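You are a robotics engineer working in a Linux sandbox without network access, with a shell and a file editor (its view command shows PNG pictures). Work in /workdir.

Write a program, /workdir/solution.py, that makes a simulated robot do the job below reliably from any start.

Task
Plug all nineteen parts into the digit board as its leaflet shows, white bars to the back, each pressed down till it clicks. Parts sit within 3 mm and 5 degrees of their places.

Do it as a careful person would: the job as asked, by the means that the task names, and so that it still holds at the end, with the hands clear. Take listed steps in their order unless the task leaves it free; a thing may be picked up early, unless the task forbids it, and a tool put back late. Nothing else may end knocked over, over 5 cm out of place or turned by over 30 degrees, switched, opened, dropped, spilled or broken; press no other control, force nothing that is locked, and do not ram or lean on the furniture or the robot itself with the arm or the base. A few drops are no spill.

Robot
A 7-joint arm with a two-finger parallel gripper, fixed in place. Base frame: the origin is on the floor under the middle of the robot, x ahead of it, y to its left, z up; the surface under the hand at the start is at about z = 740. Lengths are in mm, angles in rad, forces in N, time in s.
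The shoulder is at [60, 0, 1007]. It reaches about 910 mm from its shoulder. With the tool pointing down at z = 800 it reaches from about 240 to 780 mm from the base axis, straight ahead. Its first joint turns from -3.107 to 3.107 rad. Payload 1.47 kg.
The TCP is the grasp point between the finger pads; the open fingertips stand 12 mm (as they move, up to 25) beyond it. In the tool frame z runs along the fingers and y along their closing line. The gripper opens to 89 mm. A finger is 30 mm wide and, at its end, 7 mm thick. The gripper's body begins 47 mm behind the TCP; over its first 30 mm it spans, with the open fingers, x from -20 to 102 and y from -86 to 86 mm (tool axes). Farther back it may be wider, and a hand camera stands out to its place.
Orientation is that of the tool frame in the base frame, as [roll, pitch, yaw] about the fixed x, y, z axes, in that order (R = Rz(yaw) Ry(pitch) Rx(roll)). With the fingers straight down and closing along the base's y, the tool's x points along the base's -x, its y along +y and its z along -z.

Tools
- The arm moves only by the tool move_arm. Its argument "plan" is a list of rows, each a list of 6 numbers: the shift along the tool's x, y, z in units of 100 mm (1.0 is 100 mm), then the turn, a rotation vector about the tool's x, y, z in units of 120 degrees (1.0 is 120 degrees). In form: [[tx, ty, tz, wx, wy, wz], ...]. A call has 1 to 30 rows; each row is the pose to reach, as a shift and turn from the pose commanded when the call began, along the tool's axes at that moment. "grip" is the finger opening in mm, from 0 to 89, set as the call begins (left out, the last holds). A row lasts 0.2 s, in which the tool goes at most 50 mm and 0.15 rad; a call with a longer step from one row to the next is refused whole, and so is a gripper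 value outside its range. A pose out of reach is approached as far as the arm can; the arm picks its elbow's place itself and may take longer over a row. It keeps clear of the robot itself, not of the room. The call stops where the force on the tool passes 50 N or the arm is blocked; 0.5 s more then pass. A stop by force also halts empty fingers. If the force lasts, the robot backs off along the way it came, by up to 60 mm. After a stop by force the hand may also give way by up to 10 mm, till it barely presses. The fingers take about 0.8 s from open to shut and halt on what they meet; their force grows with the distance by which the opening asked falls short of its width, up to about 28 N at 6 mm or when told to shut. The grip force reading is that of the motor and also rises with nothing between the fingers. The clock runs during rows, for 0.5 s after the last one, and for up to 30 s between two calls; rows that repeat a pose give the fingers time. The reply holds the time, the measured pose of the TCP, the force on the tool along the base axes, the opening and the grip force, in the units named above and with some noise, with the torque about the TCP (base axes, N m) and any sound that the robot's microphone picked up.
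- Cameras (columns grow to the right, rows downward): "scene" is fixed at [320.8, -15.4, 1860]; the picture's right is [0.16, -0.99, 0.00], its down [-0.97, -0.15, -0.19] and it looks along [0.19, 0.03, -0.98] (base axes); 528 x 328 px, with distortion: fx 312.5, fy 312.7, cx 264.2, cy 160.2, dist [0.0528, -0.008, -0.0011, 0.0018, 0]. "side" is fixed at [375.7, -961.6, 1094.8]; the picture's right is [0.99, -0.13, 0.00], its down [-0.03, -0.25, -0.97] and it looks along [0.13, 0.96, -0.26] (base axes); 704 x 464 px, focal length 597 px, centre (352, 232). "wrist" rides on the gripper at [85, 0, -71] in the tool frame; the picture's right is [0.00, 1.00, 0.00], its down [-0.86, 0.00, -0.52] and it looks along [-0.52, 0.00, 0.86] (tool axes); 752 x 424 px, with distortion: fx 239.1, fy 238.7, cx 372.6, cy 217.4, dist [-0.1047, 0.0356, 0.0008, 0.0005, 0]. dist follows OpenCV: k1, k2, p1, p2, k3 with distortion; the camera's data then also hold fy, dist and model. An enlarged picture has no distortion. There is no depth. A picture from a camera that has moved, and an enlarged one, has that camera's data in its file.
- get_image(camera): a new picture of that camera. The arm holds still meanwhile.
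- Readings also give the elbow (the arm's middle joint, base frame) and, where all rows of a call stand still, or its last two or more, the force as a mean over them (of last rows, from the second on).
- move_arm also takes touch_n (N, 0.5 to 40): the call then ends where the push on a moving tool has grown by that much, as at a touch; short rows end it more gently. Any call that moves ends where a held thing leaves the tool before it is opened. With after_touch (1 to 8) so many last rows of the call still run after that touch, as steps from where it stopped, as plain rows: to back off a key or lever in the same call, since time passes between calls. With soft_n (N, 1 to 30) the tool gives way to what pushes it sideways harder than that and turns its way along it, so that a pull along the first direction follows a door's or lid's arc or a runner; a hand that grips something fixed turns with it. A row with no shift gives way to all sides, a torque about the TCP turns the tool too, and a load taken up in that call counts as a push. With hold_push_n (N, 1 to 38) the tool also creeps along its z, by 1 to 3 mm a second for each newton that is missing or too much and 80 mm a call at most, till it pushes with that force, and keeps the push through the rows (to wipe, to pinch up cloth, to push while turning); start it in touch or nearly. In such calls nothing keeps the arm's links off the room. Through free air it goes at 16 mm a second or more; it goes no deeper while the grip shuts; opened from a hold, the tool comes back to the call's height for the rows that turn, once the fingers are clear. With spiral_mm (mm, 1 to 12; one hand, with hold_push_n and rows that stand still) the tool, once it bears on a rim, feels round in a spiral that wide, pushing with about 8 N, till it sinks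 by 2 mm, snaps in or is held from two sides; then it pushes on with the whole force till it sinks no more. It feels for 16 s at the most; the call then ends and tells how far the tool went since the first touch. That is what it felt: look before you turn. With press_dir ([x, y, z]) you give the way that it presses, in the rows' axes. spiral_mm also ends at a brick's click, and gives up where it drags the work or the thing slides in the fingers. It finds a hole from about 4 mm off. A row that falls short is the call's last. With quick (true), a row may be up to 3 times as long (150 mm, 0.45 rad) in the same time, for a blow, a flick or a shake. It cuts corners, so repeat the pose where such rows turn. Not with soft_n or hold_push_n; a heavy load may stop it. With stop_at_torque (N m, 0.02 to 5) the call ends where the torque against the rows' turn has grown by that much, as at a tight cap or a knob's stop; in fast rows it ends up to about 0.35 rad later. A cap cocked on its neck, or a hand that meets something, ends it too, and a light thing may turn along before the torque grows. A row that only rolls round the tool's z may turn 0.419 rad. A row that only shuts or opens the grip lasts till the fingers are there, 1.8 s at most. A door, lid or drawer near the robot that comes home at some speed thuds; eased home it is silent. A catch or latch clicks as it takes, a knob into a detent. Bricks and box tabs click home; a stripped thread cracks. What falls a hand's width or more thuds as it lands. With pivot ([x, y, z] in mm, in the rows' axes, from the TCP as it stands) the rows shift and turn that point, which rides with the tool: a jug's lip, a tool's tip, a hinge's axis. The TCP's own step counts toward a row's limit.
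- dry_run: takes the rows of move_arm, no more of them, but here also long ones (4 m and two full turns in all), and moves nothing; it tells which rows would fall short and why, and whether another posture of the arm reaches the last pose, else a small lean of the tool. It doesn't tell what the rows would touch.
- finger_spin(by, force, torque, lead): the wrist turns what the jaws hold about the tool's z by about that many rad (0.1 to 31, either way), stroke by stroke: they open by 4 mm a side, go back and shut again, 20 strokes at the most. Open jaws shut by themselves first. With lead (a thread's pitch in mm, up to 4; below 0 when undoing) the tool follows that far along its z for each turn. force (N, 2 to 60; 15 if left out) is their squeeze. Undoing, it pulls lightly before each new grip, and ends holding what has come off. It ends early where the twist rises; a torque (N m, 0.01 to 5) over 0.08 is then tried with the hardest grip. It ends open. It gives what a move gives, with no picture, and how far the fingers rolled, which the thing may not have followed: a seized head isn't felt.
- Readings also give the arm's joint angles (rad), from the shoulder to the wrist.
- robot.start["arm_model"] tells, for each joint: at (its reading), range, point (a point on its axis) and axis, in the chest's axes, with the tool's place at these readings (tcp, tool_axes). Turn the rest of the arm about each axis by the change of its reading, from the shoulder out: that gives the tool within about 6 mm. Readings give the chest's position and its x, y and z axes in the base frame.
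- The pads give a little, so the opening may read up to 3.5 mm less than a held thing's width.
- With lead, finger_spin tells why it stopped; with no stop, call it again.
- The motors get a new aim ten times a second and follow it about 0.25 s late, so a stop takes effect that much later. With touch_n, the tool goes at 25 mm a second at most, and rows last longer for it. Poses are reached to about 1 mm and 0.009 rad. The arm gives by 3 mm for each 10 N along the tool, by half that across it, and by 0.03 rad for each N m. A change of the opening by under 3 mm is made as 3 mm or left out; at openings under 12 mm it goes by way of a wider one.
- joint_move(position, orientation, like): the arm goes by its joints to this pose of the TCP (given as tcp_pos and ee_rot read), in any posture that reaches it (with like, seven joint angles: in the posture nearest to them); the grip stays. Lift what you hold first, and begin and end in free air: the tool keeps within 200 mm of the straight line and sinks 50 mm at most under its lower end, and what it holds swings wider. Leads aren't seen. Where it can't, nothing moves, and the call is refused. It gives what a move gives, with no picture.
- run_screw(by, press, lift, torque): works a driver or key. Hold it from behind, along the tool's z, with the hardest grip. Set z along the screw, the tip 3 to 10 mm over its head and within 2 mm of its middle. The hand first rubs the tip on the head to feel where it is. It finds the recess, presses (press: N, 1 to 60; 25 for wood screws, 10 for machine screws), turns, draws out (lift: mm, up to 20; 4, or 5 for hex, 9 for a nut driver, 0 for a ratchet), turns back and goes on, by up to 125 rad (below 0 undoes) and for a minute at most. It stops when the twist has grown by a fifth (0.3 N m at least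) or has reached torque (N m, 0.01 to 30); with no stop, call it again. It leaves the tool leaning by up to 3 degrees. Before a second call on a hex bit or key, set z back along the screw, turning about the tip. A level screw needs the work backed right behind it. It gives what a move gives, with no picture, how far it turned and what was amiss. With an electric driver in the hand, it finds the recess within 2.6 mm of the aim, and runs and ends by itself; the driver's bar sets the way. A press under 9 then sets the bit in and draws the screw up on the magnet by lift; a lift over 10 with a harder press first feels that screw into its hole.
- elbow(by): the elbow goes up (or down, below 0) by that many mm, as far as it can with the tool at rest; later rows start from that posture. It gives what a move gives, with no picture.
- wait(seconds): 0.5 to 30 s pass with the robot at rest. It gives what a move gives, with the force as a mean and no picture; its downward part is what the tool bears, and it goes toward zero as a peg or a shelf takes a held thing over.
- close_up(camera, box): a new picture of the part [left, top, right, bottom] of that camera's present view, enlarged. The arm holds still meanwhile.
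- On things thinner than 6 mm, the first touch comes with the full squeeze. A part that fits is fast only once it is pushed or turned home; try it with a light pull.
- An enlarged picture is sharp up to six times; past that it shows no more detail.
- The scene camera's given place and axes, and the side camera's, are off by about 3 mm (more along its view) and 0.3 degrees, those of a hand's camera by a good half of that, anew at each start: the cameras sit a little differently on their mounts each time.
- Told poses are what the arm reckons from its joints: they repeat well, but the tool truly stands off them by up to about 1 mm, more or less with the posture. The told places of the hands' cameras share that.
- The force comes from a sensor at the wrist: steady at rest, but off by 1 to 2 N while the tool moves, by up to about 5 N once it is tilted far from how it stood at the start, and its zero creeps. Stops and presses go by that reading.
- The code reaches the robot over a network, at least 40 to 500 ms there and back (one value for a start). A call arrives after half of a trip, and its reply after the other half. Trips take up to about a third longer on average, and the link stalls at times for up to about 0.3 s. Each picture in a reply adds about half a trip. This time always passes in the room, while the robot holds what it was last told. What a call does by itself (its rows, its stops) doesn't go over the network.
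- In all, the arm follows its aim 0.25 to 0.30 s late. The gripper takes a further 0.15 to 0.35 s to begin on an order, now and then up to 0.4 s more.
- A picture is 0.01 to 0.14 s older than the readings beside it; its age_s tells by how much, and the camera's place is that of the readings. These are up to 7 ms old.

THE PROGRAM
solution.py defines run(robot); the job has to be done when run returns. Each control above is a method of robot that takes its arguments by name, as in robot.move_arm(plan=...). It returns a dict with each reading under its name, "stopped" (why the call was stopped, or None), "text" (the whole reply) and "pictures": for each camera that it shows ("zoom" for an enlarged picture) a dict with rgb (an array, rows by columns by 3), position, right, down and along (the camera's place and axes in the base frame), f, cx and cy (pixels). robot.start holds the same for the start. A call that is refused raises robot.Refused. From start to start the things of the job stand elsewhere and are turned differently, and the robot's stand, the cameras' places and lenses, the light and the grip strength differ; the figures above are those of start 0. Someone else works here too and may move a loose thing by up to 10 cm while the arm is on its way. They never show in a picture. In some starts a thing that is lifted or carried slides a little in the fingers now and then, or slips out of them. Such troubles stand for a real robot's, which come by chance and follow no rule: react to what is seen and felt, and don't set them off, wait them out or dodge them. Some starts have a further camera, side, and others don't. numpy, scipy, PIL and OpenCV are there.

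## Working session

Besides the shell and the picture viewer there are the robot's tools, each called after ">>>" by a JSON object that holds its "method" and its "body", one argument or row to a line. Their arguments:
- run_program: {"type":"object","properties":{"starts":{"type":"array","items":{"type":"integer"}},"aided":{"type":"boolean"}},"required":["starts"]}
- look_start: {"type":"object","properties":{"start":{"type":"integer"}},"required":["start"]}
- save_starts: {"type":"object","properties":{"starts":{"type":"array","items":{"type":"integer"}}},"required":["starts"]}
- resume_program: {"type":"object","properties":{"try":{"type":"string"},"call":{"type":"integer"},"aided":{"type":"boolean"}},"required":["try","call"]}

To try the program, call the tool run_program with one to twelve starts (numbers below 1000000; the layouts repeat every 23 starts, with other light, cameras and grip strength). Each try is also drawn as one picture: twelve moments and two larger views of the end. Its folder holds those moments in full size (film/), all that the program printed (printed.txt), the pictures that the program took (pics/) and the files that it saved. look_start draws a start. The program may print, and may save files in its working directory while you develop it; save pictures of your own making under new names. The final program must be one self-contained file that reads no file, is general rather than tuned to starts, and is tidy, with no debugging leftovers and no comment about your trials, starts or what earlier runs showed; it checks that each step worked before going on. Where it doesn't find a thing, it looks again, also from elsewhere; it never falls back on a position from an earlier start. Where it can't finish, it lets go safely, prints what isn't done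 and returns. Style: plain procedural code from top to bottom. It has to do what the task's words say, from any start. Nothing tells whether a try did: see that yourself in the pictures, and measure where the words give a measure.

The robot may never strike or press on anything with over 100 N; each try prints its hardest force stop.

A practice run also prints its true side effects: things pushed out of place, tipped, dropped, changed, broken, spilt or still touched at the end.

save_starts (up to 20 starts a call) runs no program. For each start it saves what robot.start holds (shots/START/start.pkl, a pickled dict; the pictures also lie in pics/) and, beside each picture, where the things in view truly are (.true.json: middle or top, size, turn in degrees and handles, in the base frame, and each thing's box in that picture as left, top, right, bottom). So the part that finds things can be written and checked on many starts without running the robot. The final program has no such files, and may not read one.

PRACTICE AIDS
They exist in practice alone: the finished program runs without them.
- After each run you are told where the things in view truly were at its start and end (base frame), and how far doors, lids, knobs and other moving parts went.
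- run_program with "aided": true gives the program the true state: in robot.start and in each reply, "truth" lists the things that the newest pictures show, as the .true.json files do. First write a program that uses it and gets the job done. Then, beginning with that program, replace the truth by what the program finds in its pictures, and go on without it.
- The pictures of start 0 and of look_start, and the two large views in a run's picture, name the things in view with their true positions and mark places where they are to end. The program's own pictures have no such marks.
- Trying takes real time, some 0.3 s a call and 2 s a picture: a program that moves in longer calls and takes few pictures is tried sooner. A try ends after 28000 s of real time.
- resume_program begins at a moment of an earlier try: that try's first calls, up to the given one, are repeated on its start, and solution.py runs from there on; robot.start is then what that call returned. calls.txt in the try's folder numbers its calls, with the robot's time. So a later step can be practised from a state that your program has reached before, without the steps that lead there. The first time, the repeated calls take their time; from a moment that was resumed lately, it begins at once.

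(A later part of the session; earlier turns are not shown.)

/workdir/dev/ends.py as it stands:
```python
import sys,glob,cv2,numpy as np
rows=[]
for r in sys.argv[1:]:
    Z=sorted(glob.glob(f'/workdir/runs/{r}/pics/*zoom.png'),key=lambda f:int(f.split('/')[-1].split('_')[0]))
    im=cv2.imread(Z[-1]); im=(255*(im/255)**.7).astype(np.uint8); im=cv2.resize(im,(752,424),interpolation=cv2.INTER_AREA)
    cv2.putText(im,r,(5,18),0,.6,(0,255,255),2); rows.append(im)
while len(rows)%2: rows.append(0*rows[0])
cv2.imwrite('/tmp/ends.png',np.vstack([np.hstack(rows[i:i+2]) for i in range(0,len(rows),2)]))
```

View /tmp/ends.png

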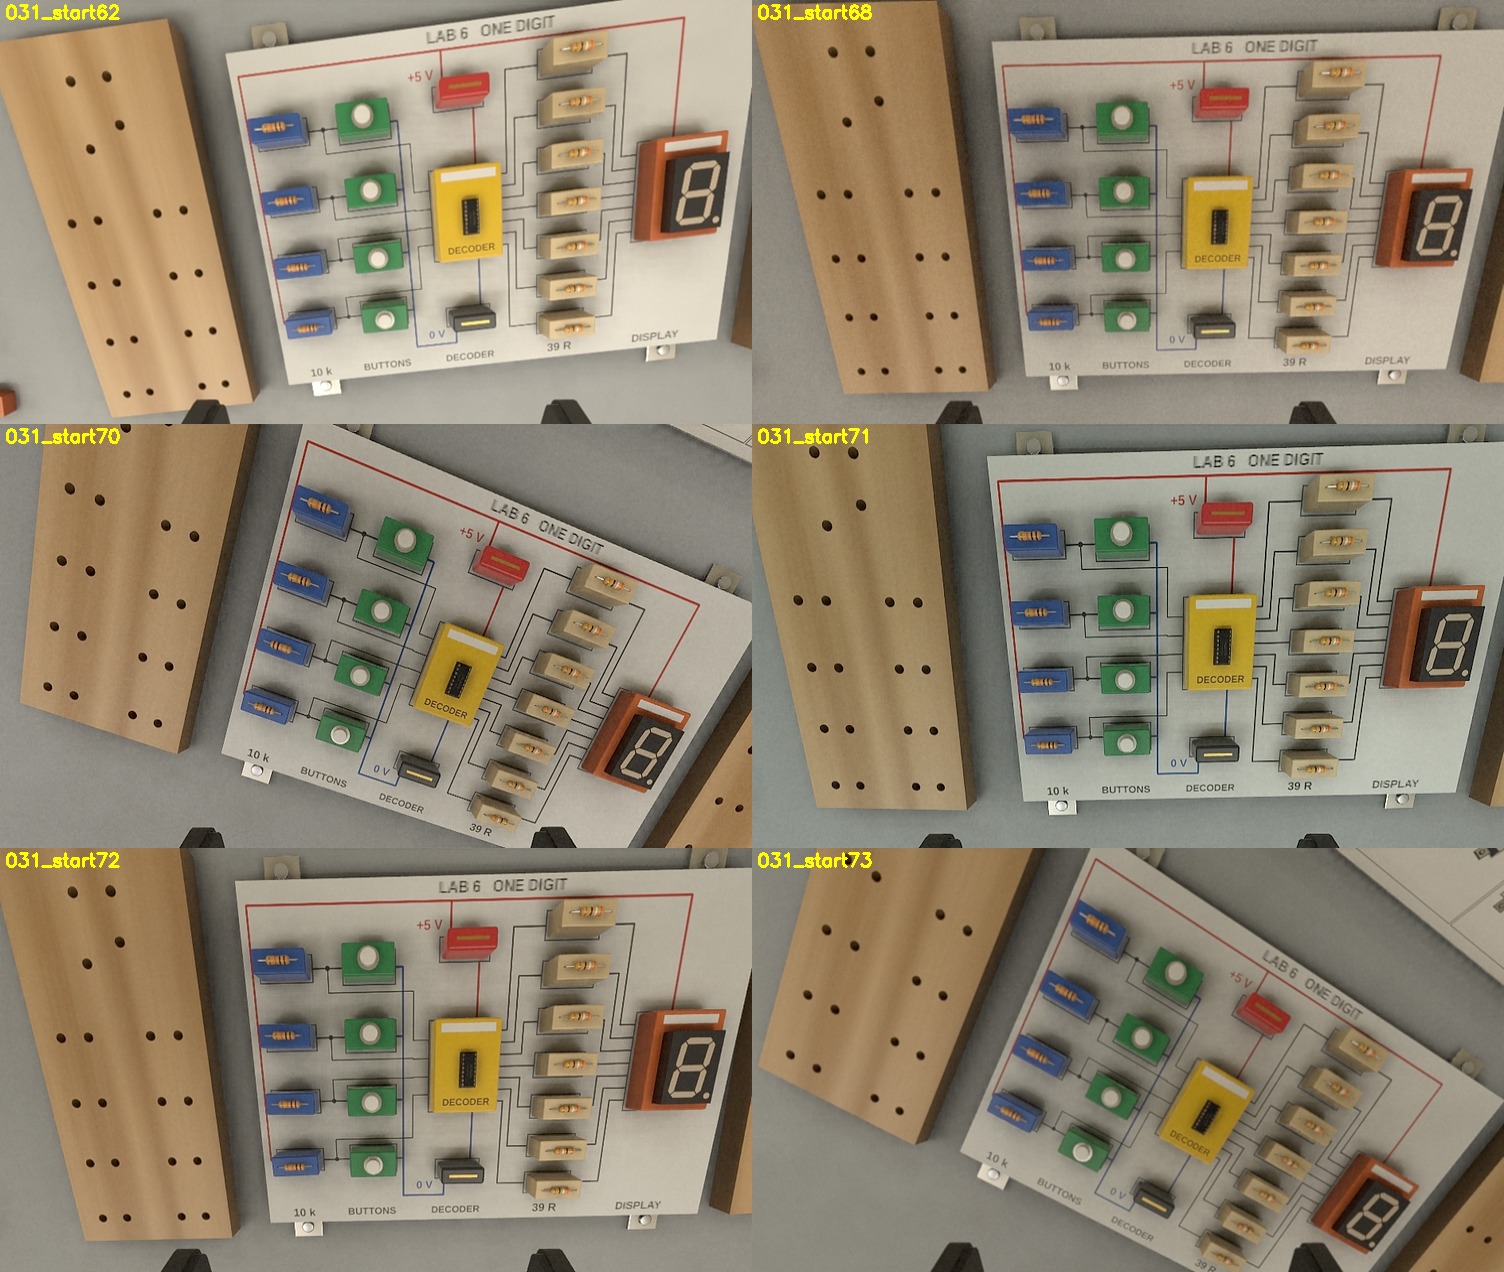

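>>> {"method": "run_program", "body": {
  "starts": [75,77,80,83,88,91],
  "aided": false
}}

```text
start 75: the program ran to its end; ended at 1513 s after 831 calls; force stops 0; side effects: none; picture: runs/032_start75/film.png
truly, at the start (base frame, mm): decoder block middle [408.0, 175.0, 760.0], turned -144.0 degrees; display block middle [752.0, -273.0, 760.0], turned -2.0 degrees; beige resistor block middle [339.0, 327.0, 747.0], turned -69.0 degrees; beige resistor block middle [371.0, -264.0, 747.0], turned -128.0 degrees; beige resistor block middle [621.0, -272.0, 747.0], turned -113.0 degrees; beige resistor block middle [470.0, -273.0, 747.0], turned -115.0 degrees; beige resistor block middle [350.0, 50.0, 747.0], turned -128.0 degrees; beige resistor block middle [541.0, -261.0, 747.0], turned 19.0 degrees; beige resistor block middle [822.0, -209.0, 747.0], turned -124.0 degrees; green button block middle [799.0, 396.0, 749.0], turned -32.0 degrees; blue resistor block middle [480.0, 466.0, 747.0], turned 78.0 degrees; green button block middle [486.0, 293.0, 754.0], turned 0.0 degrees; blue resistor block middle [579.0, 453.0, 747.0], turned 138.0 degrees; green button block middle [399.0, 305.0, 749.0], turned -163.0 degrees; blue resistor block middle [590.0, 494.0, 747.0], turned 16.0 degrees; green button block middle [730.0, 23.0, 749.0], turned -61.0 degrees
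truly, at the end (base frame, mm): decoder block middle [590.0, 132.0, 771.0], turned -90.0 degrees; display block middle [590.0, -8.0, 771.0], turned -90.0 degrees; beige resistor block middle [674.0, 64.0, 769.0], turned 90.0 degrees; beige resistor block middle [506.0, 64.0, 769.0], turned 90.0 degrees; beige resistor block middle [534.0, 64.0, 769.0], turned 90.0 degrees; beige resistor block middle [562.0, 64.0, 769.0], turned 90.0 degrees; beige resistor block middle [618.0, 64.0, 769.0], turned 90.0 degrees; beige resistor block middle [646.0, 64.0, 769.0], turned 91.0 degrees; beige resistor block middle [590.0, 64.0, 769.0], turned 89.0 degrees; green button block middle [611.0, 194.0, 770.0], turned 90.0 degrees; blue resistor block middle [653.0, 248.0, 769.0], turned 90.0 degrees; green button block middle [527.0, 194.0, 770.0], turned 90.0 degrees; blue resistor block middle [527.0, 248.0, 769.0], turned 90.0 degrees; green button block middle [653.0, 194.0, 770.0], turned 90.0 degrees; blue resistor block middle [611.0, 248.0, 769.0], turned 90.0 degrees; green button block middle [569.0, 194.0, 770.0], turned 89.0 degrees
Trying again with the beige part: the part slipped.

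start 77: the program ran to its end; ended at 1501 s after 893 calls; force stops 0; side effects: none; picture: runs/032_start77/film.png
truly, at the start (base frame, mm): decoder block middle [335.0, 317.0, 760.0], turned 50.0 degrees; display block middle [375.0, -258.0, 760.0], turned -132.0 degrees; beige resistor block middle [644.0, 373.0, 747.0], turned 91.0 degrees; beige resistor block middle [652.0, -364.0, 747.0], turned 88.0 degrees; beige resistor block middle [583.0, -172.0, 751.0], turned -180.0 degrees; beige resistor block middle [824.0, -243.0, 747.0], turned 92.0 degrees; beige resistor block middle [752.0, -131.0, 747.0], turned 43.0 degrees; beige resistor block middle [521.0, -171.0, 751.0], turned -180.0 degrees; beige resistor block middle [725.0, -27.0, 747.0], turned -98.0 degrees; green button block middle [457.0, 155.0, 754.0], turned 0.0 degrees; blue resistor block middle [454.0, 100.0, 747.0], turned 36.0 degrees; green button block middle [578.0, 366.0, 749.0], turned 168.0 degrees; blue resistor block middle [447.0, -6.0, 747.0], turned 166.0 degrees; green button block middle [324.0, 192.0, 749.0], turned 27.0 degrees; blue resistor block middle [747.0, 57.0, 747.0], turned -33.0 degrees; green button block middle [826.0, -307.0, 749.0], turned 126.0 degrees
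truly, at the end (base frame, mm): decoder block middle [590.0, 32.0, 771.0], turned -90.0 degrees; display block middle [590.0, -108.0, 771.0], turned -90.0 degrees; beige resistor block middle [590.0, -36.0, 769.0], turned 90.0 degrees; beige resistor block middle [534.0, -36.0, 769.0], turned 90.0 degrees; beige resistor block middle [674.0, -36.0, 769.0], turned 90.0 degrees; beige resistor block middle [646.0, -36.0, 769.0], turned 90.0 degrees; beige resistor block middle [506.0, -36.0, 769.0], turned 90.0 degrees; beige resistor block middle [618.0, -36.0, 769.0], turned -90.0 degrees; beige resistor block middle [562.0, -36.0, 769.0], turned 90.0 degrees; green button block middle [527.0, 94.0, 770.0], turned 90.0 degrees; blue resistor block middle [569.0, 148.0, 769.0], turned 90.0 degrees; green button block middle [611.0, 94.0, 770.0], turned 90.0 degrees; blue resistor block middle [653.0, 148.0, 769.0], turned 90.0 degrees; green button block middle [653.0, 94.0, 770.0], turned 90.0 degrees; blue resistor block middle [527.0, 148.0, 769.0], turned 89.0 degrees; green button block middle [569.0, 94.0, 770.0], turned 90.0 degrees
Trying again with the beige part: the part slipped.
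Trying again with the blue part: the part slipped.

start 80: the program ran to its end; ended at 1719 s after 974 calls; force stops 0; side effects: none; picture: runs/032_start80/film.png
truly, at the start (base frame, mm): decoder block middle [298.0, 208.0, 760.0], turned 140.0 degrees; display block middle [842.0, -324.0, 760.0], turned 156.0 degrees; beige resistor block middle [400.0, 107.0, 747.0], turned 73.0 degrees; beige resistor block middle [329.0, -68.0, 747.0], turned -65.0 degrees; beige resistor block middle [738.0, -151.0, 747.0], turned 125.0 degrees; beige resistor block middle [688.0, -346.0, 747.0], turned 145.0 degrees; beige resistor block middle [397.0, -143.0, 747.0], turned -127.0 degrees; beige resistor block middle [419.0, -23.0, 747.0], turned 47.0 degrees; beige resistor block middle [259.0, -194.0, 747.0], turned -143.0 degrees; green button block middle [328.0, 72.0, 749.0], turned 168.0 degrees; blue resistor block middle [459.0, 146.0, 752.0], turned -175.0 degrees; green button block middle [749.0, 340.0, 749.0], turned -14.0 degrees; blue resistor block middle [780.0, 270.0, 747.0], turned 129.0 degrees; green button block middle [567.0, 203.0, 749.0], turned 84.0 degrees; blue resistor block middle [600.0, 381.0, 747.0], turned 103.0 degrees; green button block middle [748.0, -223.0, 749.0], turned 177.0 degrees
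truly, at the end (base frame, mm): decoder block middle [590.0, 32.0, 771.0], turned -90.0 degrees; display block middle [590.0, -108.0, 771.0], turned -90.0 degrees; beige resistor block middle [562.0, -36.0, 769.0], turned 90.0 degrees; beige resistor block middle [590.0, -36.0, 769.0], turned 90.0 degrees; beige resistor block middle [534.0, -36.0, 769.0], turned 90.0 degrees; beige resistor block middle [618.0, -36.0, 769.0], turned 90.0 degrees; beige resistor block middle [646.0, -36.0, 769.0], turned 90.0 degrees; beige resistor block middle [674.0, -36.0, 769.0], turned 90.0 degrees; beige resistor block middle [506.0, -36.0, 769.0], turned 91.0 degrees; green button block middle [653.0, 94.0, 770.0], turned 90.0 degrees; blue resistor block middle [569.0, 148.0, 769.0], turned 90.0 degrees; green button block middle [569.0, 94.0, 770.0], turned 90.0 degrees; blue resistor block middle [527.0, 148.0, 769.0], turned 90.0 degrees; green button block middle [611.0, 94.0, 770.0], turned 90.0 degrees; blue resistor block middle [611.0, 148.0, 769.0], turned 90.0 degrees; green button block middle [527.0, 94.0, 770.0], turned 90.0 degrees
Trying again with the beige part: the part slipped.
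Trying again with the red part: the part slipped.

start 83: the program ran to its end; ended at 1442 s after 845 calls; force stops 0; side effects: none; picture: runs/032_start83/film.png
truly, at the start (base frame, mm): decoder block middle [849.0, 195.0, 760.0], turned -41.0 degrees; display block middle [378.0, -83.0, 760.0], turned -148.0 degrees; beige resistor block middle [490.0, 263.0, 747.0], turned 76.0 degrees; beige resistor block middle [405.0, -192.0, 747.0], turned -3.0 degrees; beige resistor block middle [428.0, -303.0, 747.0], turned 148.0 degrees; beige resistor block middle [443.0, -486.0, 747.0], turned -141.0 degrees; beige resistor block middle [281.0, -344.0, 747.0], turned -105.0 degrees; beige resistor block middle [480.0, -495.0, 747.0], turned -68.0 degrees; beige resistor block middle [728.0, 13.0, 747.0], turned -46.0 degrees; green button block middle [563.0, 273.0, 749.0], turned 58.0 degrees; blue resistor block middle [641.0, 275.0, 747.0], turned 120.0 degrees; green button block middle [451.0, -67.0, 749.0], turned 173.0 degrees; blue resistor block middle [448.0, 54.0, 749.0], turned -76.0 degrees; green button block middle [773.0, 173.0, 749.0], turned -12.0 degrees; blue resistor block middle [285.0, 44.0, 747.0], turned 136.0 degrees; green button block middle [733.0, -211.0, 751.0], turned 72.0 degrees
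truly, at the end (base frame, mm): decoder block middle [590.0, -68.0, 771.0], turned -90.0 degrees; display block middle [590.0, -208.0, 771.0], turned -90.0 degrees; beige resistor block middle [674.0, -136.0, 769.0], turned 90.0 degrees; beige resistor block middle [646.0, -136.0, 769.0], turned -90.0 degrees; beige resistor block middle [562.0, -136.0, 769.0], turned 90.0 degrees; beige resistor block middle [534.0, -136.0, 769.0], turned 90.0 degrees; beige resistor block middle [590.0, -136.0, 769.0], turned 91.0 degrees; beige resistor block middle [618.0, -136.0, 769.0], turned 90.0 degrees; beige resistor block middle [506.0, -136.0, 769.0], turned 90.0 degrees; green button block middle [611.0, -6.0, 770.0], turned 90.0 degrees; blue resistor block middle [569.0, 48.0, 769.0], turned 89.0 degrees; green button block middle [653.0, -6.0, 770.0], turned 90.0 degrees; blue resistor block middle [527.0, 48.0, 769.0], turned 90.0 degrees; green button block middle [527.0, -6.0, 770.0], turned 90.0 degrees; blue resistor block middle [653.0, 48.0, 769.0], turned 90.0 degrees; green button block middle [569.0, -6.0, 770.0], turned 90.0 degrees
Trying again with the beige part: the hand didn't get where it was sent.

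start 88: the program ran to its end; ended at 1392 s after 843 calls; force stops 0; side effects: none; picture: runs/032_start88/film.png
truly, at the start (base frame, mm): decoder block middle [390.0, 111.0, 760.0], turned -175.0 degrees; display block middle [727.0, -351.0, 760.0], turned 143.0 degrees; beige resistor block middle [754.0, 306.0, 747.0], turned 104.0 degrees; beige resistor block middle [491.0, -340.0, 747.0], turned 96.0 degrees; beige resistor block middle [425.0, -68.0, 747.0], turned -90.0 degrees; beige resistor block middle [394.0, -280.0, 747.0], turned 23.0 degrees; beige resistor block middle [344.0, -130.0, 747.0], turned -147.0 degrees; beige resistor block middle [733.0, -9.0, 747.0], turned 59.0 degrees; beige resistor block middle [786.0, -252.0, 747.0], turned -105.0 degrees; green button block middle [610.0, 375.0, 749.0], turned -158.0 degrees; blue resistor block middle [402.0, -9.0, 747.0], turned 68.0 degrees; green button block middle [792.0, 336.0, 749.0], turned 104.0 degrees; blue resistor block middle [652.0, 204.0, 747.0], turned 73.0 degrees; green button block middle [741.0, 193.0, 749.0], turned -27.0 degrees; blue resistor block middle [499.0, 368.0, 747.0], turned 109.0 degrees; green button block middle [557.0, -172.0, 757.0], turned -152.0 degrees
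truly, at the end (base frame, mm): decoder block middle [590.0, 32.0, 771.0], turned -90.0 degrees; display block middle [590.0, -108.0, 771.0], turned -90.0 degrees; beige resistor block middle [534.0, -36.0, 769.0], turned 90.0 degrees; beige resistor block middle [590.0, -36.0, 769.0], turned 90.0 degrees; beige resistor block middle [674.0, -36.0, 769.0], turned 90.0 degrees; beige resistor block middle [562.0, -36.0, 769.0], turned 90.0 degrees; beige resistor block middle [506.0, -36.0, 769.0], turned 89.0 degrees; beige resistor block middle [646.0, -36.0, 769.0], turned 90.0 degrees; beige resistor block middle [618.0, -36.0, 769.0], turned 89.0 degrees; green button block middle [611.0, 94.0, 770.0], turned 89.0 degrees; blue resistor block middle [527.0, 148.0, 769.0], turned 91.0 degrees; green button block middle [569.0, 94.0, 770.0], turned 90.0 degrees; blue resistor block middle [611.0, 148.0, 769.0], turned 90.0 degrees; green button block middle [527.0, 94.0, 770.0], turned 90.0 degrees; blue resistor block middle [653.0, 148.0, 769.0], turned 89.0 degrees; green button block middle [653.0, 94.0, 770.0], turned -90.0 degrees

start 91: the program ran to its end; ended at 1605 s after 803 calls; force stops 0; side effects: none; picture: runs/032_start91/film.png
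truly, at the start (base frame, mm): decoder block middle [318.0, 185.0, 760.0], turned 25.0 degrees; display block middle [862.0, -351.0, 760.0], turned -97.0 degrees; beige resistor block middle [732.0, -74.0, 747.0], turned -161.0 degrees; beige resistor block middle [721.0, -262.0, 747.0], turned 84.0 degrees; beige resistor block middle [358.0, -253.0, 747.0], turned 19.0 degrees; beige resistor block middle [293.0, -186.0, 747.0], turned -18.0 degrees; beige resistor block middle [772.0, -387.0, 747.0], turned 163.0 degrees; beige resistor block middle [609.0, -475.0, 747.0], turned -23.0 degrees; beige resistor block middle [516.0, -490.0, 747.0], turned -174.0 degrees; green button block middle [759.0, 159.0, 749.0], turned -101.0 degrees; blue resistor block middle [568.0, 284.0, 747.0], turned 89.0 degrees; green button block middle [365.0, -160.0, 749.0], turned 11.0 degrees; blue resistor block middle [742.0, -10.0, 747.0], turned 145.0 degrees; green button block middle [429.0, 275.0, 749.0], turned -15.0 degrees; blue resistor block middle [310.0, 51.0, 747.0], turned -153.0 degrees; green button block middle [750.0, -450.0, 749.0], turned -119.0 degrees
truly, at the end (base frame, mm): decoder block middle [590.0, -68.0, 771.0], turned -90.0 degrees; display block middle [590.0, -208.0, 771.0], turned -90.0 degrees; beige resistor block middle [506.0, -136.0, 769.0], turned 91.0 degrees; beige resistor block middle [562.0, -136.0, 769.0], turned 90.0 degrees; beige resistor block middle [674.0, -136.0, 769.0], turned 90.0 degrees; beige resistor block middle [646.0, -136.0, 769.0], turned 91.0 degrees; beige resistor block middle [534.0, -136.0, 769.0], turned 90.0 degrees; beige resistor block middle [618.0, -136.0, 769.0], turned 90.0 degrees; beige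 resistor block middle [590.0, -136.0, 769.0], turned 90.0 degrees; green button block middle [611.0, -6.0, 770.0], turned -90.0 degrees; blue resistor block middle [569.0, 48.0, 769.0], turned 90.0 degrees; green button block middle [653.0, -6.0, 770.0], turned 91.0 degrees; blue resistor block middle [611.0, 48.0, 769.0], turned 90.0 degrees; green button block middle [569.0, -6.0, 770.0], turned 89.0 degrees; blue resistor block middle [653.0, 48.0, 769.0], turned 89.0 degrees; green button block middle [527.0, -6.0, 770.0], turned 90.0 degrees
```

```bash
cd /workdir && cmp solution.py dev/solution_031.py && echo same && python3 dev/ends.py 032_start75 032_start77 032_start80 032_start83 032_start88 032_start91 && for s in 75 77 80 83 88 91; do echo "== $s"; cat runs/032_start$s/printed.txt; done
```

```text
same
== 75
Trying again with the beige part: the part slipped.
== 77
Trying again with the beige part: the part slipped.
Trying again with the blue part: the part slipped.
== 80
Trying again with the beige part: the part slipped.
Trying again with the red part: the part slipped.
== 83
Trying again with the beige part: the hand didn't get where it was sent.
== 88
== 91
```

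View /tmp/ends.png

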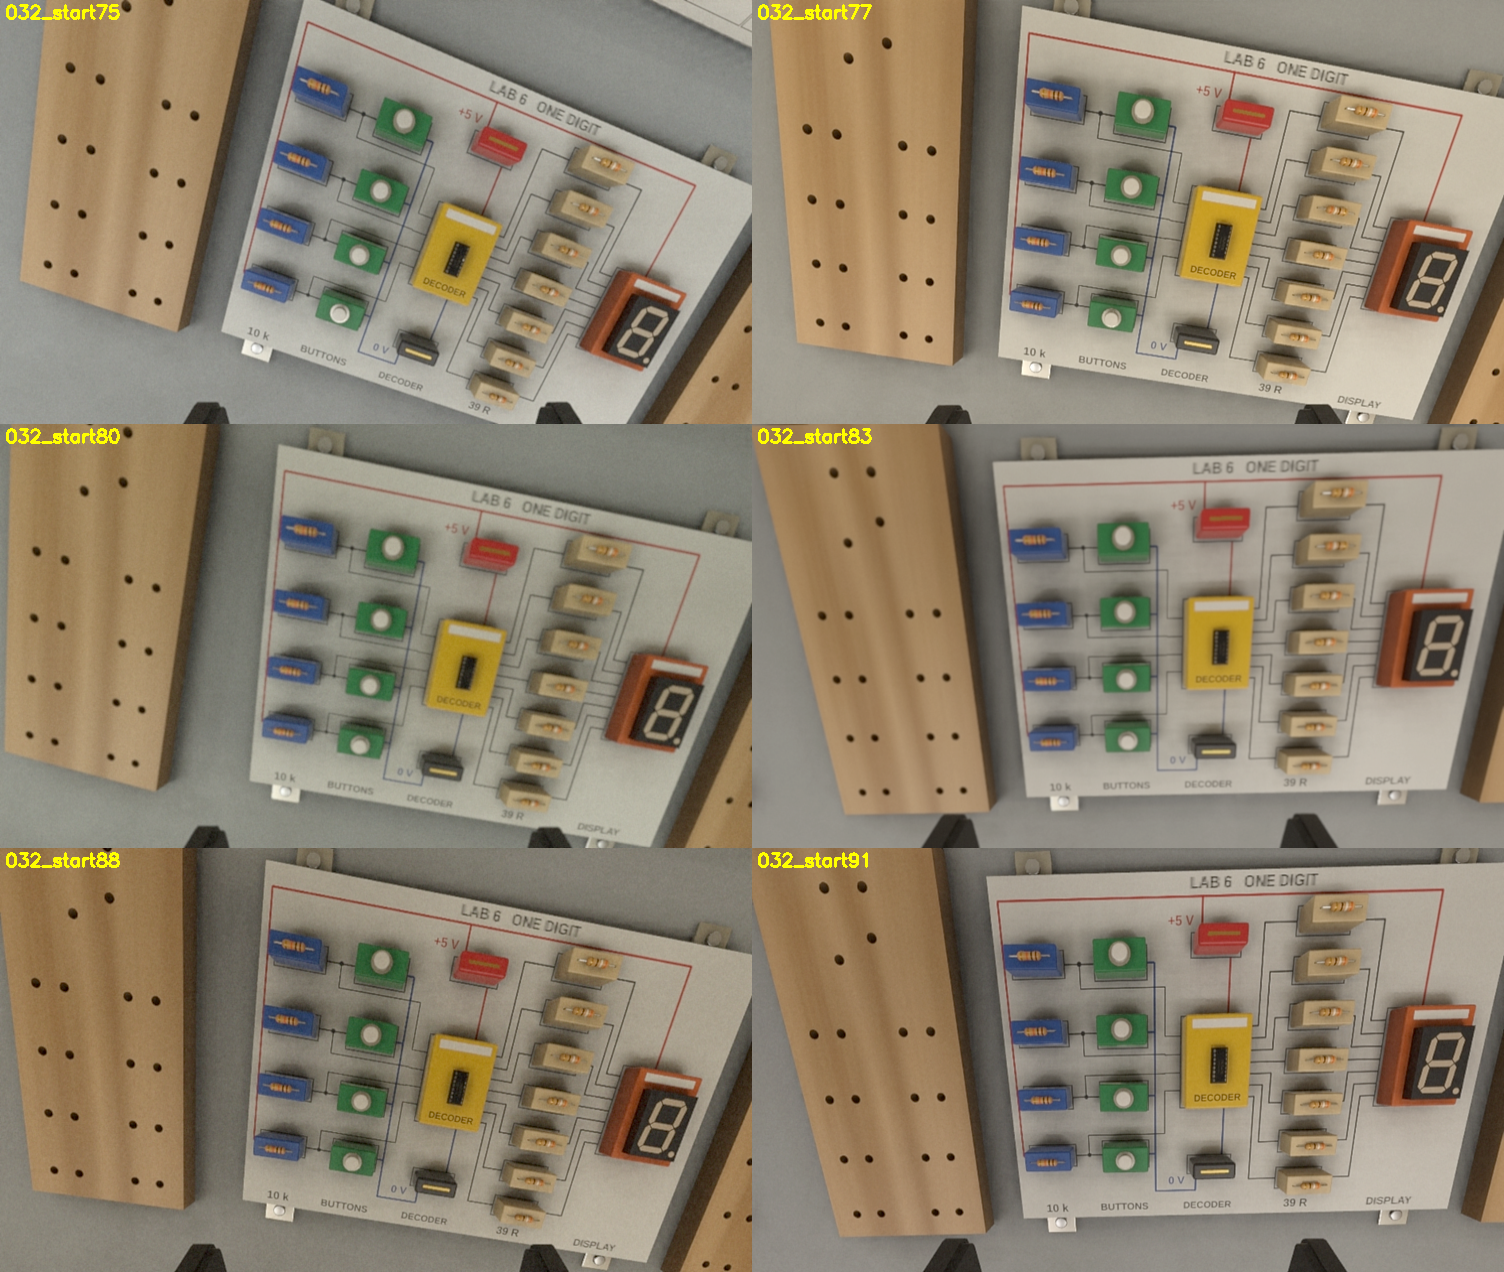

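```bash
cd /workdir && ls runs/032_start83 | head; head -5 runs/032_start83/calls.txt | cut -c1-300; grep -n -i -E "short|block|stopp|refus" runs/032_start83/calls.txt | cut -c1-260 | head -40; grep -n "didn't get where" -B22 -A6 solution.py
```

```text
calls.txt
film
film.png
pics
printed.txt
solution.py
1 3.7 s joint_move
2 3.8 s close_up
3 6.0 s joint_move
4 6.0 s close_up
5 8.6 s joint_move
816-    return np.vstack([hand_skin(width, 30), finger_skin(width, 30)] + held)
817-
818-
819-def raised(tools, points):
820-    """The poses straight above at which these points of the tool are high enough for a swing."""
821-    lift = np.maximum(bench.table + SWING_HEIGHT - carry(tools, points)[..., 2].min(-1), 0)
822-    return shifted(tools, lift[..., None] * UP)
823-
824-
825-def reaching(tools, points):
826-    """Postures above some poses from which the arm can glide down to them, and the strain of that."""
827-    angles, strain = postures(raised(tools, points))
828-    below, strain_below = solve_angles(tools, angles)
829-    return angles, np.maximum(strain, strain_below) + 3 * np.maximum(abs(below - angles).max(1) - 0.5, 0)
830-
831-
832-def follow(path, **options):
833-    """Takes the tool through some poses, one to a row; tells whether a touch ended that."""
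834-    ways = np.linalg.inv(arm.aim) @ path
835-    rows = np.hstack([ways[:, :3, 3] / 100, np.degrees(Rotation.from_matrix(ways[:, :3, :3]).as_rotvec()) / 120])
836-    stopped = command(arm.robot.move_arm, path[-1], plan=rows.tolist(), **options)["stopped"]
837-    if (stopped and "touch_n" not in options) or (not stopped and length(arm.pose[:3, 3] - path[-1, :3, 3]) > 8):
838:        raise Setback("the hand didn't get where it was sent")
839-    return bool(stopped)
840-
841-
842-def glide(target, pace=40.0, **options):
843-    """A straight move of the tool, pace mm to a row; tells whether a touch ended it."""
844-    way = np.linalg.inv(arm.aim) @ target
```

```bash
cd /workdir && wc -l solution.py && grep -n -E "open\(|pickle|imwrite|imread|truth|\.save|np\.load|import " solution.py; grep -n -i -E "#.*(start [0-9]|trial|earlier run|debug|todo)" solution.py; grep -n "print(" solution.py; sed -n 1,60p solution.py
```

```text
1760 solution.py
8:from functools import lru_cache
9:from itertools import product
10:from types import SimpleNamespace
12:import cv2
13:import numpy as np
14:from scipy import ndimage
15:from scipy.linalg import block_diag
16:from scipy.optimize import least_squares
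17:from scipy.spatial import cKDTree
18:from scipy.spatial.transform import Rotation
970:                print(f"Trying another viewpoint: {setback}.")
1662:            print(f"While clearing the hand: {setback}.")
1724:            print(f"Trying again with the {kind} part: {setback}.")
1750:        print("Not done: the digit board wasn't found, so nothing is plugged in.")
1760:        print(f"Not done: the {kind} part at {seat[:2, 3].round()}.")
"""Plug the nineteen parts into the digit board in the leaflet's order.

Lengths are in mm. A pose is a 4 x 4 matrix, and a box is a pose with a low and a high corner.
A part's frame has its origin in the middle of the body's underside, z away from the pins and y along
the pair of pins; plugged in, it has the axes of the board, whose x points to the back and whose y
points to the left.
"""
from functools import lru_cache
from itertools import product
from types import SimpleNamespace

import cv2
import numpy as np
from scipy import ndimage
from scipy.linalg import block_diag
from scipy.optimize import least_squares
from scipy.spatial import cKDTree
from scipy.spatial.transform import Rotation

# The kit: body size, pins, and the box of what sits on top (middle x, length, width, height).
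PAIR = [(0, -9.5), (0, 9.5)]
KINDS = {
    "display": ((62, 44, 19), [(22, -14), (22, 14), (-22, 0)], (-4, 46, 32, 8)),
    "decoder": ((58, 42, 20), [(20, -12), (20, 12), (-8, -12), (-20, 12)], (-2, 22, 11, 7)),
    "beige": ((14, 32, 20), PAIR, (0, 5, 16, 4)),
    "green": ((18, 32, 20), PAIR, (0, 11, 11, 6)),
    "blue": ((14, 32, 20), PAIR, (0, 5, 16, 4)),
    "black": ((12, 30, 22), PAIR, (0, 2, 19, 0.3)),
    "red": ((12, 30, 22), PAIR, (0, 2, 19, 0.3)),
    "rack": ((262, 118, 20), [], (0, 0, 0, 0)),
}
PIN_LENGTH, PIN_RADIUS, BEVEL = 14.0, 2.0, 1.2
SIDES, LINKS = ((1, 0, 0), (0, 1, 0)), ("red", "black")

# The leaflet's steps: which part goes where on the board. Columns are filled from the back.
PLACES = (
    [("display", 0, -118), ("decoder", 0, 22)]
    + [("beige", x, -46) for x in range(84, -85, -28)]
    + [("green", x, 84) for x in range(63, -64, -42)]
    + [("blue", x, 138) for x in range(63, -64, -42)]
    + [("red", 72, 22), ("black", -72, 22)]
)
SOCKETS = np.array([(x + a, y + b, 0) for kind, x, y in PLACES for a, b in KINDS[kind][1]], float)
BOARD_LENGTH, BOARD_WIDTH, BOARD_HEIGHT = 224.0, 330.0, 24.0
TABLE_GUESS, FULL_STRETCH = 740.0, 646.0

# Heights over the table for the hand's lowest point: where swings begin and end, and on the way.
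SWING_HEIGHT, PASSING_HEIGHT = 72.0, 58.0

# How far the held part's pins are, towards the camera's side of the hand, from where its outline puts them.
PIN_LEAD = 0.6

# Grades of a part's fit to the pictures.
SURE, LIKELY, POSSIBLE = 2.05, 1.6, 1.0

UP, DOWN = np.array([0.0, 0.0, 1.0]), np.diag([1.0, -1.0, -1.0])

# What the program knows of the arm and the bench.
arm = SimpleNamespace()
bench = SimpleNamespace()
```

```bash
cd /workdir && sed -n 1640,1760p solution.py; echo; ls runs/032_start83/pics | head -5; ls runs/032_start83/pics | wc -l; awk '{print $4}' runs/032_start83/calls.txt | sort | uniq -c; awk 'NF>4' runs/032_start83/calls.txt | head -20 | cut -c1-200
```

```text
    travel(shifted(tool, 14 * UP))
    set_down()


def make_safe():
    """After a setback: puts down what the fingers still hold, on the free table if it can, and lifts the hand clear."""
    for attempt in range(6):
        try:
            rise(20)
            held = arm.held
            if not held:
                return
            part = new_part(held.kind, arm.pose @ held.frame, SURE, held.failures + [arm.pose] * attempt)
            grasp = SimpleNamespace(held=held.frame, width=round(held.width), cost=0, pluggable=False)
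            move = best_move(part, [grasp], resting_goals(part))
            if move and attempt < 4:
                lay_down(move.goal)
            else:
                if attempt < 5:
                    travel(pose(DOWN, free_spots(part)[0] + 80 * UP))
                set_down()
        except Setback as setback:
            print(f"While clearing the hand: {setback}.")


# ---------------------------------------------------------------- the job

def next_part(kind):
    """The part to handle next: one that lies on the board, else the likeliest and nearest of the wanted kind."""
    def rank(part):
        return (len(part.failures) / 2 - 3 * over_board(part.middle, -5) - 3 * min(part.quality, SURE)
                + length(part.middle - arm.pose[:3, 3]) / 600)

    strays = [part for part in bench.parts if over_board(part.middle, -5) and len(part.failures) < 6
              and part.quality > (LIKELY if part.kind == "black" else 1.3)]
    return min(strays + [part for part in bench.parts if part.kind == kind], default=None, key=rank)


def advance(part, seats):
    """Takes a part into one of the seats, or at least to where that will be easier; tells whether it is in."""
    move = plan_move(part, seats)
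    if move is None or move.grasp.cost > 8 + 2 * len(part.failures):
        plan = plan_drag(part)
        if plan:
            drag(part, plan)
            return False
    if move is None:
        part.failures.append(np.eye(4))
        raise Setback("no grasp fits")
    pick_up(part, move.grasp)
    if move.plugs:
        insert(move.goal)
    else:
        lay_down(move.goal)
    return move.plugs


def fill_place(kind, seat):
    """Finds a part of this kind, plugs it in and presses it home; tells whether that worked."""
    seats, surveys, bench.tried = seats_of(kind, seat), 0, []
    for _ in range(30):
        try:
            if bench.stale or next_part(kind) is None:
                surveys += 1
                if surveys > 5:
                    break
                survey()
            candidate = next_part(kind)
            part = candidate and inspect(candidate)
            if part is None or part.quality < LIKELY - 0.1:
                forget(part)
                bench.stale = candidate is None or (over_board(candidate.middle, 0) and candidate.quality > LIKELY)
                continue
            seen = part.kind == kind and any(is_over(part.frame, one, 2) for one in seats)
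            seen = seen and len(part.failures) % 3 < 2
            if seen or advance(part, seats if part.kind == kind else []):
                forget(part)
                standing = new_part(kind, seat, SURE, part.failures * seen + [np.eye(4)] * seen)
                bench.parts.append(standing)
                press_home(kind, seat, seen)
                forget(standing)
                bench.plugged.append((kind, seat))
                return True
        except Setback as setback:
            print(f"Trying again with the {kind} part: {setback}.")
            make_safe()
    return False


def check_board():
    """Looks at the board from above, and strikes off the parts that aren't where they were plugged in."""
    set_grip(89)
    views = [view for y in (-80, 80) for view in look(carry(bench.board, (0, y, 0)), 280, 215, from_above)]
    for entry in list(bench.plugged):
        kind, seat = entry
        near = facing(views, carry(seat, body_middle(kind)), [], most=1)
        if near and agreement(kind, seat, near)[0] + edge_support(kind, seat, near) < 0.5:
            bench.plugged, bench.stale = [other for other in bench.plugged if other is not entry], True


def places_left():
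    seats = [(kind, bench.board @ pose(position=(x, y, 0))) for kind, x, y in PLACES]
    return [(kind, seat) for kind, seat in seats if not any(np.allclose(seat, frame) for _, frame in bench.plugged)]


def run(robot):
    vars(bench).update(table=TABLE_GUESS, leaflets=[], racks=[], plugged=[], parts=[], clutter=[], stale=True)
    learn_arm(robot)
    views = find_board()
    if not views:
        print("Not done: the digit board wasn't found, so nothing is plugged in.")
        return
    survey(views)
    for _ in range(2):
        for kind, seat in places_left():
            fill_place(kind, seat)
        check_board()
        if not places_left():
            break
    for kind, seat in places_left():
        print(f"Not done: the {kind} part at {seat[:2, 3].round()}.")

000_scene.json
000_scene.png
000_side.json
000_side.png
000_wrist.json
312
    153 close_up
    195 joint_move
    465 move_arm
     25 wait
```

View /workdir/runs/032_start83/film.png

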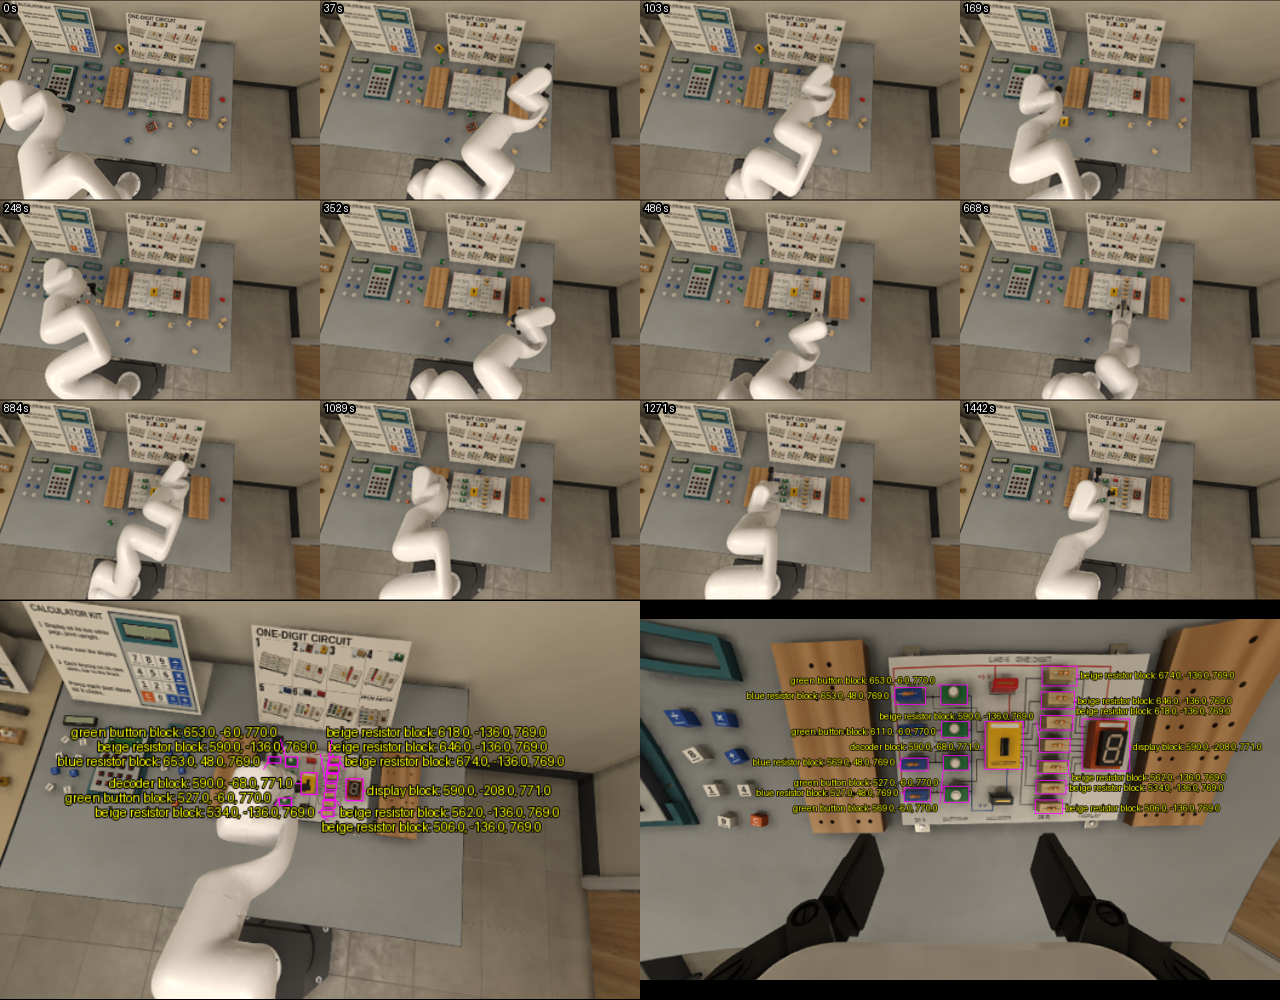

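>>> {"method": "run_program", "body": {
  "starts": [92,74,76,78,79,81,82,84,86,87,89,90],
  "aided": false
}}

```text
start 92: the program ran to its end; ended at 2186 s after 826 calls; force stops 0; side effects: none; picture: runs/033_start92/film.png
truly, at the start (base frame, mm): decoder block middle [803.0, 309.0, 760.0], turned -164.0 degrees; display block middle [652.0, -377.0, 760.0], turned -4.0 degrees; beige resistor block middle [439.0, 148.0, 748.0], turned -7.0 degrees; beige resistor block middle [392.0, -80.0, 747.0], turned 48.0 degrees; beige resistor block middle [443.0, -147.0, 747.0], turned -79.0 degrees; beige resistor block middle [735.0, -348.0, 747.0], turned -162.0 degrees; beige resistor block middle [723.0, -145.0, 751.0], turned 100.0 degrees; beige resistor block middle [549.0, -172.0, 761.0], turned -90.0 degrees; beige resistor block middle [369.0, -155.0, 747.0], turned 25.0 degrees; green button block middle [372.0, 37.0, 749.0], turned -165.0 degrees; blue resistor block middle [435.0, 5.0, 747.0], turned -120.0 degrees; green button block middle [720.0, 129.0, 749.0], turned 6.0 degrees; blue resistor block middle [720.0, 180.0, 747.0], turned -160.0 degrees; green button block middle [359.0, 164.0, 749.0], turned -152.0 degrees; blue resistor block middle [737.0, 63.0, 747.0], turned -132.0 degrees; green button block middle [816.0, -278.0, 749.0], turned -91.0 degrees
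truly, at the end (base frame, mm): decoder block middle [590.0, 32.0, 771.0], turned -89.0 degrees; display block middle [590.0, -108.0, 771.0], turned -90.0 degrees; beige resistor block middle [674.0, -36.0, 769.0], turned 89.0 degrees; beige resistor block middle [590.0, -36.0, 769.0], turned 89.0 degrees; beige resistor block middle [618.0, -36.0, 769.0], turned 90.0 degrees; beige resistor block middle [534.0, -36.0, 769.0], turned 90.0 degrees; beige resistor block middle [646.0, -36.0, 769.0], turned 90.0 degrees; beige resistor block middle [506.0, -36.0, 769.0], turned 90.0 degrees; beige resistor block middle [562.0, -36.0, 769.0], turned 90.0 degrees; green button block middle [653.0, 94.0, 770.0], turned 90.0 degrees; blue resistor block middle [527.0, 148.0, 769.0], turned 89.0 degrees; green button block middle [527.0, 94.0, 770.0], turned 90.0 degrees; blue resistor block middle [611.0, 148.0, 769.0], turned 90.0 degrees; green button block middle [611.0, 94.0, 770.0], turned 91.0 degrees; blue resistor block middle [569.0, 148.0, 769.0], turned 90.0 degrees; green button block middle [569.0, 94.0, 770.0], turned 90.0 degrees
Trying again with the display part: the part isn't where it was.
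Trying again with the display part: the part slipped.

start 74: the simulator could not run this start; take another

start 76: the simulator could not run this start; take another

start 78: the program ran to its end; ended at 2094 s after 823 calls; force stops 0; side effects: none; picture: runs/033_start78/film.png
truly, at the start (base frame, mm): decoder block middle [680.0, 367.0, 766.0], turned -90.0 degrees; display block middle [656.0, -227.0, 764.0], turned -137.0 degrees; beige resistor block middle [486.0, 469.0, 747.0], turned 16.0 degrees; beige resistor block middle [398.0, -190.0, 747.0], turned -47.0 degrees; beige resistor block middle [297.0, 87.0, 747.0], turned 46.0 degrees; beige resistor block middle [683.0, -278.0, 747.0], turned 171.0 degrees; beige resistor block middle [732.0, 18.0, 747.0], turned -130.0 degrees; beige resistor block middle [491.0, -301.0, 747.0], turned -99.0 degrees; beige resistor block middle [823.0, -182.0, 747.0], turned -120.0 degrees; green button block middle [633.0, 292.0, 753.0], turned 0.0 degrees; blue resistor block middle [598.0, 459.0, 747.0], turned 135.0 degrees; green button block middle [384.0, 219.0, 749.0], turned -139.0 degrees; blue resistor block middle [309.0, 270.0, 747.0], turned 119.0 degrees; green button block middle [796.0, 394.0, 749.0], turned 116.0 degrees; blue resistor block middle [374.0, 399.0, 747.0], turned 78.0 degrees; green button block middle [440.0, 51.0, 749.0], turned 61.0 degrees
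truly, at the end (base frame, mm): decoder block middle [590.0, 132.0, 771.0], turned -90.0 degrees; display block middle [590.0, -8.0, 771.0], turned -90.0 degrees; beige resistor block middle [674.0, 64.0, 769.0], turned 90.0 degrees; beige resistor block middle [646.0, 64.0, 769.0], turned 90.0 degrees; beige resistor block middle [562.0, 64.0, 769.0], turned 91.0 degrees; beige resistor block middle [618.0, 64.0, 769.0], turned 90.0 degrees; beige resistor block middle [506.0, 64.0, 769.0], turned 90.0 degrees; beige resistor block middle [590.0, 64.0, 769.0], turned 90.0 degrees; beige resistor block middle [534.0, 64.0, 769.0], turned 90.0 degrees; green button block middle [569.0, 194.0, 770.0], turned -91.0 degrees; blue resistor block middle [527.0, 248.0, 769.0], turned 90.0 degrees; green button block middle [653.0, 194.0, 770.0], turned 90.0 degrees; blue resistor block middle [611.0, 248.0, 769.0], turned 90.0 degrees; green button block middle [611.0, 194.0, 770.0], turned 90.0 degrees; blue resistor block middle [569.0, 248.0, 769.0], turned 90.0 degrees; green button block middle [527.0, 194.0, 770.0], turned 89.0 degrees
Trying again with the blue part: the part isn't where it was.
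Trying again with the red part: the part slipped.

start 79: the simulator could not run this start; take another

start 81: the program ran to its end; ended at 1895 s after 729 calls; force stops 0; side effects: none; picture: runs/033_start81/film.png
truly, at the start (base frame, mm): decoder block middle [554.0, 368.0, 760.0], turned 19.0 degrees; display block middle [824.0, -333.0, 760.0], turned 147.0 degrees; beige resistor block middle [729.0, 96.0, 747.0], turned -111.0 degrees; beige resistor block middle [291.0, -176.0, 747.0], turned 144.0 degrees; beige resistor block middle [679.0, -352.0, 747.0], turned 96.0 degrees; beige resistor block middle [338.0, -251.0, 747.0], turned -27.0 degrees; beige resistor block middle [373.0, -127.0, 747.0], turned 51.0 degrees; beige resistor block middle [595.0, -357.0, 747.0], turned -22.0 degrees; beige resistor block middle [740.0, -108.0, 747.0], turned -49.0 degrees; green button block middle [374.0, 44.0, 749.0], turned 1.0 degrees; blue resistor block middle [431.0, 96.0, 747.0], turned 38.0 degrees; green button block middle [738.0, 192.0, 749.0], turned -17.0 degrees; blue resistor block middle [649.0, 372.0, 747.0], turned -81.0 degrees; green button block middle [739.0, 20.0, 749.0], turned 35.0 degrees; blue resistor block middle [314.0, 173.0, 747.0], turned 124.0 degrees; green button block middle [474.0, -382.0, 749.0], turned -124.0 degrees
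truly, at the end (base frame, mm): decoder block middle [590.0, 32.0, 771.0], turned -90.0 degrees; display block middle [590.0, -108.0, 771.0], turned -90.0 degrees; beige resistor block middle [506.0, -36.0, 769.0], turned 91.0 degrees; beige resistor block middle [562.0, -36.0, 769.0], turned 90.0 degrees; beige resistor block middle [590.0, -36.0, 769.0], turned 90.0 degrees; beige resistor block middle [674.0, -36.0, 769.0], turned 90.0 degrees; beige resistor block middle [618.0, -36.0, 769.0], turned 90.0 degrees; beige resistor block middle [534.0, -36.0, 769.0], turned 90.0 degrees; beige resistor block middle [646.0, -36.0, 769.0], turned 90.0 degrees; green button block middle [653.0, 94.0, 770.0], turned 90.0 degrees; blue resistor block middle [569.0, 148.0, 769.0], turned -90.0 degrees; green button block middle [569.0, 94.0, 770.0], turned 90.0 degrees; blue resistor block middle [527.0, 148.0, 769.0], turned 90.0 degrees; green button block middle [611.0, 94.0, 770.0], turned 90.0 degrees; blue resistor block middle [611.0, 148.0, 769.0], turned 90.0 degrees; green button block middle [527.0, 94.0, 770.0], turned 90.0 degrees
Trying again with the decoder part: the part isn't where it was.

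start 82: the simulator could not run this start; take another

start 84: the program ran to its end; ended at 2391 s after 965 calls; force stops 0; side effects: none; picture: runs/033_start84/film.png
truly, at the start (base frame, mm): decoder block middle [374.0, 82.0, 760.0], turned 8.0 degrees; display block middle [730.0, -382.0, 761.0], turned 39.0 degrees; beige resistor block middle [382.0, -27.0, 747.0], turned -40.0 degrees; beige resistor block middle [405.0, -126.0, 747.0], turned -89.0 degrees; beige resistor block middle [390.0, -409.0, 747.0], turned 72.0 degrees; beige resistor block middle [505.0, -435.0, 747.0], turned 124.0 degrees; beige resistor block middle [400.0, -335.0, 747.0], turned -133.0 degrees; beige resistor block middle [821.0, -297.0, 747.0], turned 10.0 degrees; beige resistor block middle [304.0, -153.0, 747.0], turned -139.0 degrees; green button block middle [773.0, 211.0, 749.0], turned -21.0 degrees; blue resistor block middle [764.0, 296.0, 747.0], turned 102.0 degrees; green button block middle [307.0, 117.0, 749.0], turned 113.0 degrees; blue resistor block middle [626.0, 300.0, 747.0], turned 100.0 degrees; green button block middle [532.0, 307.0, 749.0], turned 178.0 degrees; blue resistor block middle [413.0, 174.0, 747.0], turned 100.0 degrees; green button block middle [523.0, -222.0, 762.0], turned 94.0 degrees
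truly, at the end (base frame, mm): decoder block middle [590.0, -18.0, 771.0], turned -90.0 degrees; display block middle [590.0, -158.0, 771.0], turned -90.0 degrees; beige resistor block middle [674.0, -86.0, 769.0], turned 90.0 degrees; beige resistor block middle [534.0, -86.0, 769.0], turned 90.0 degrees; beige resistor block middle [618.0, -86.0, 769.0], turned 90.0 degrees; beige resistor block middle [646.0, -86.0, 769.0], turned 90.0 degrees; beige resistor block middle [590.0, -86.0, 769.0], turned 90.0 degrees; beige resistor block middle [562.0, -86.0, 769.0], turned 90.0 degrees; beige resistor block middle [506.0, -86.0, 769.0], turned 90.0 degrees; green button block middle [527.0, 44.0, 770.0], turned 90.0 degrees; blue resistor block middle [569.0, 98.0, 769.0], turned 90.0 degrees; green button block middle [611.0, 44.0, 770.0], turned 90.0 degrees; blue resistor block middle [527.0, 98.0, 769.0], turned 90.0 degrees; green button block middle [569.0, 44.0, 770.0], turned 90.0 degrees; blue resistor block middle [611.0, 98.0, 769.0], turned 90.0 degrees; green button block middle [653.0, 44.0, 770.0], turned -90.0 degrees
Trying again with the decoder part: something is in the way on the board.
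Trying again with the beige part: the part isn't where it was.
Trying again with the beige part: the part slipped.
Trying again with the green part: the part slipped.

start 86: the simulator could not run this start; take another

start 87: the simulator could not run this start; take another

start 89: the simulator could not run this start; take another

start 90: the simulator could not run this start; take another
```

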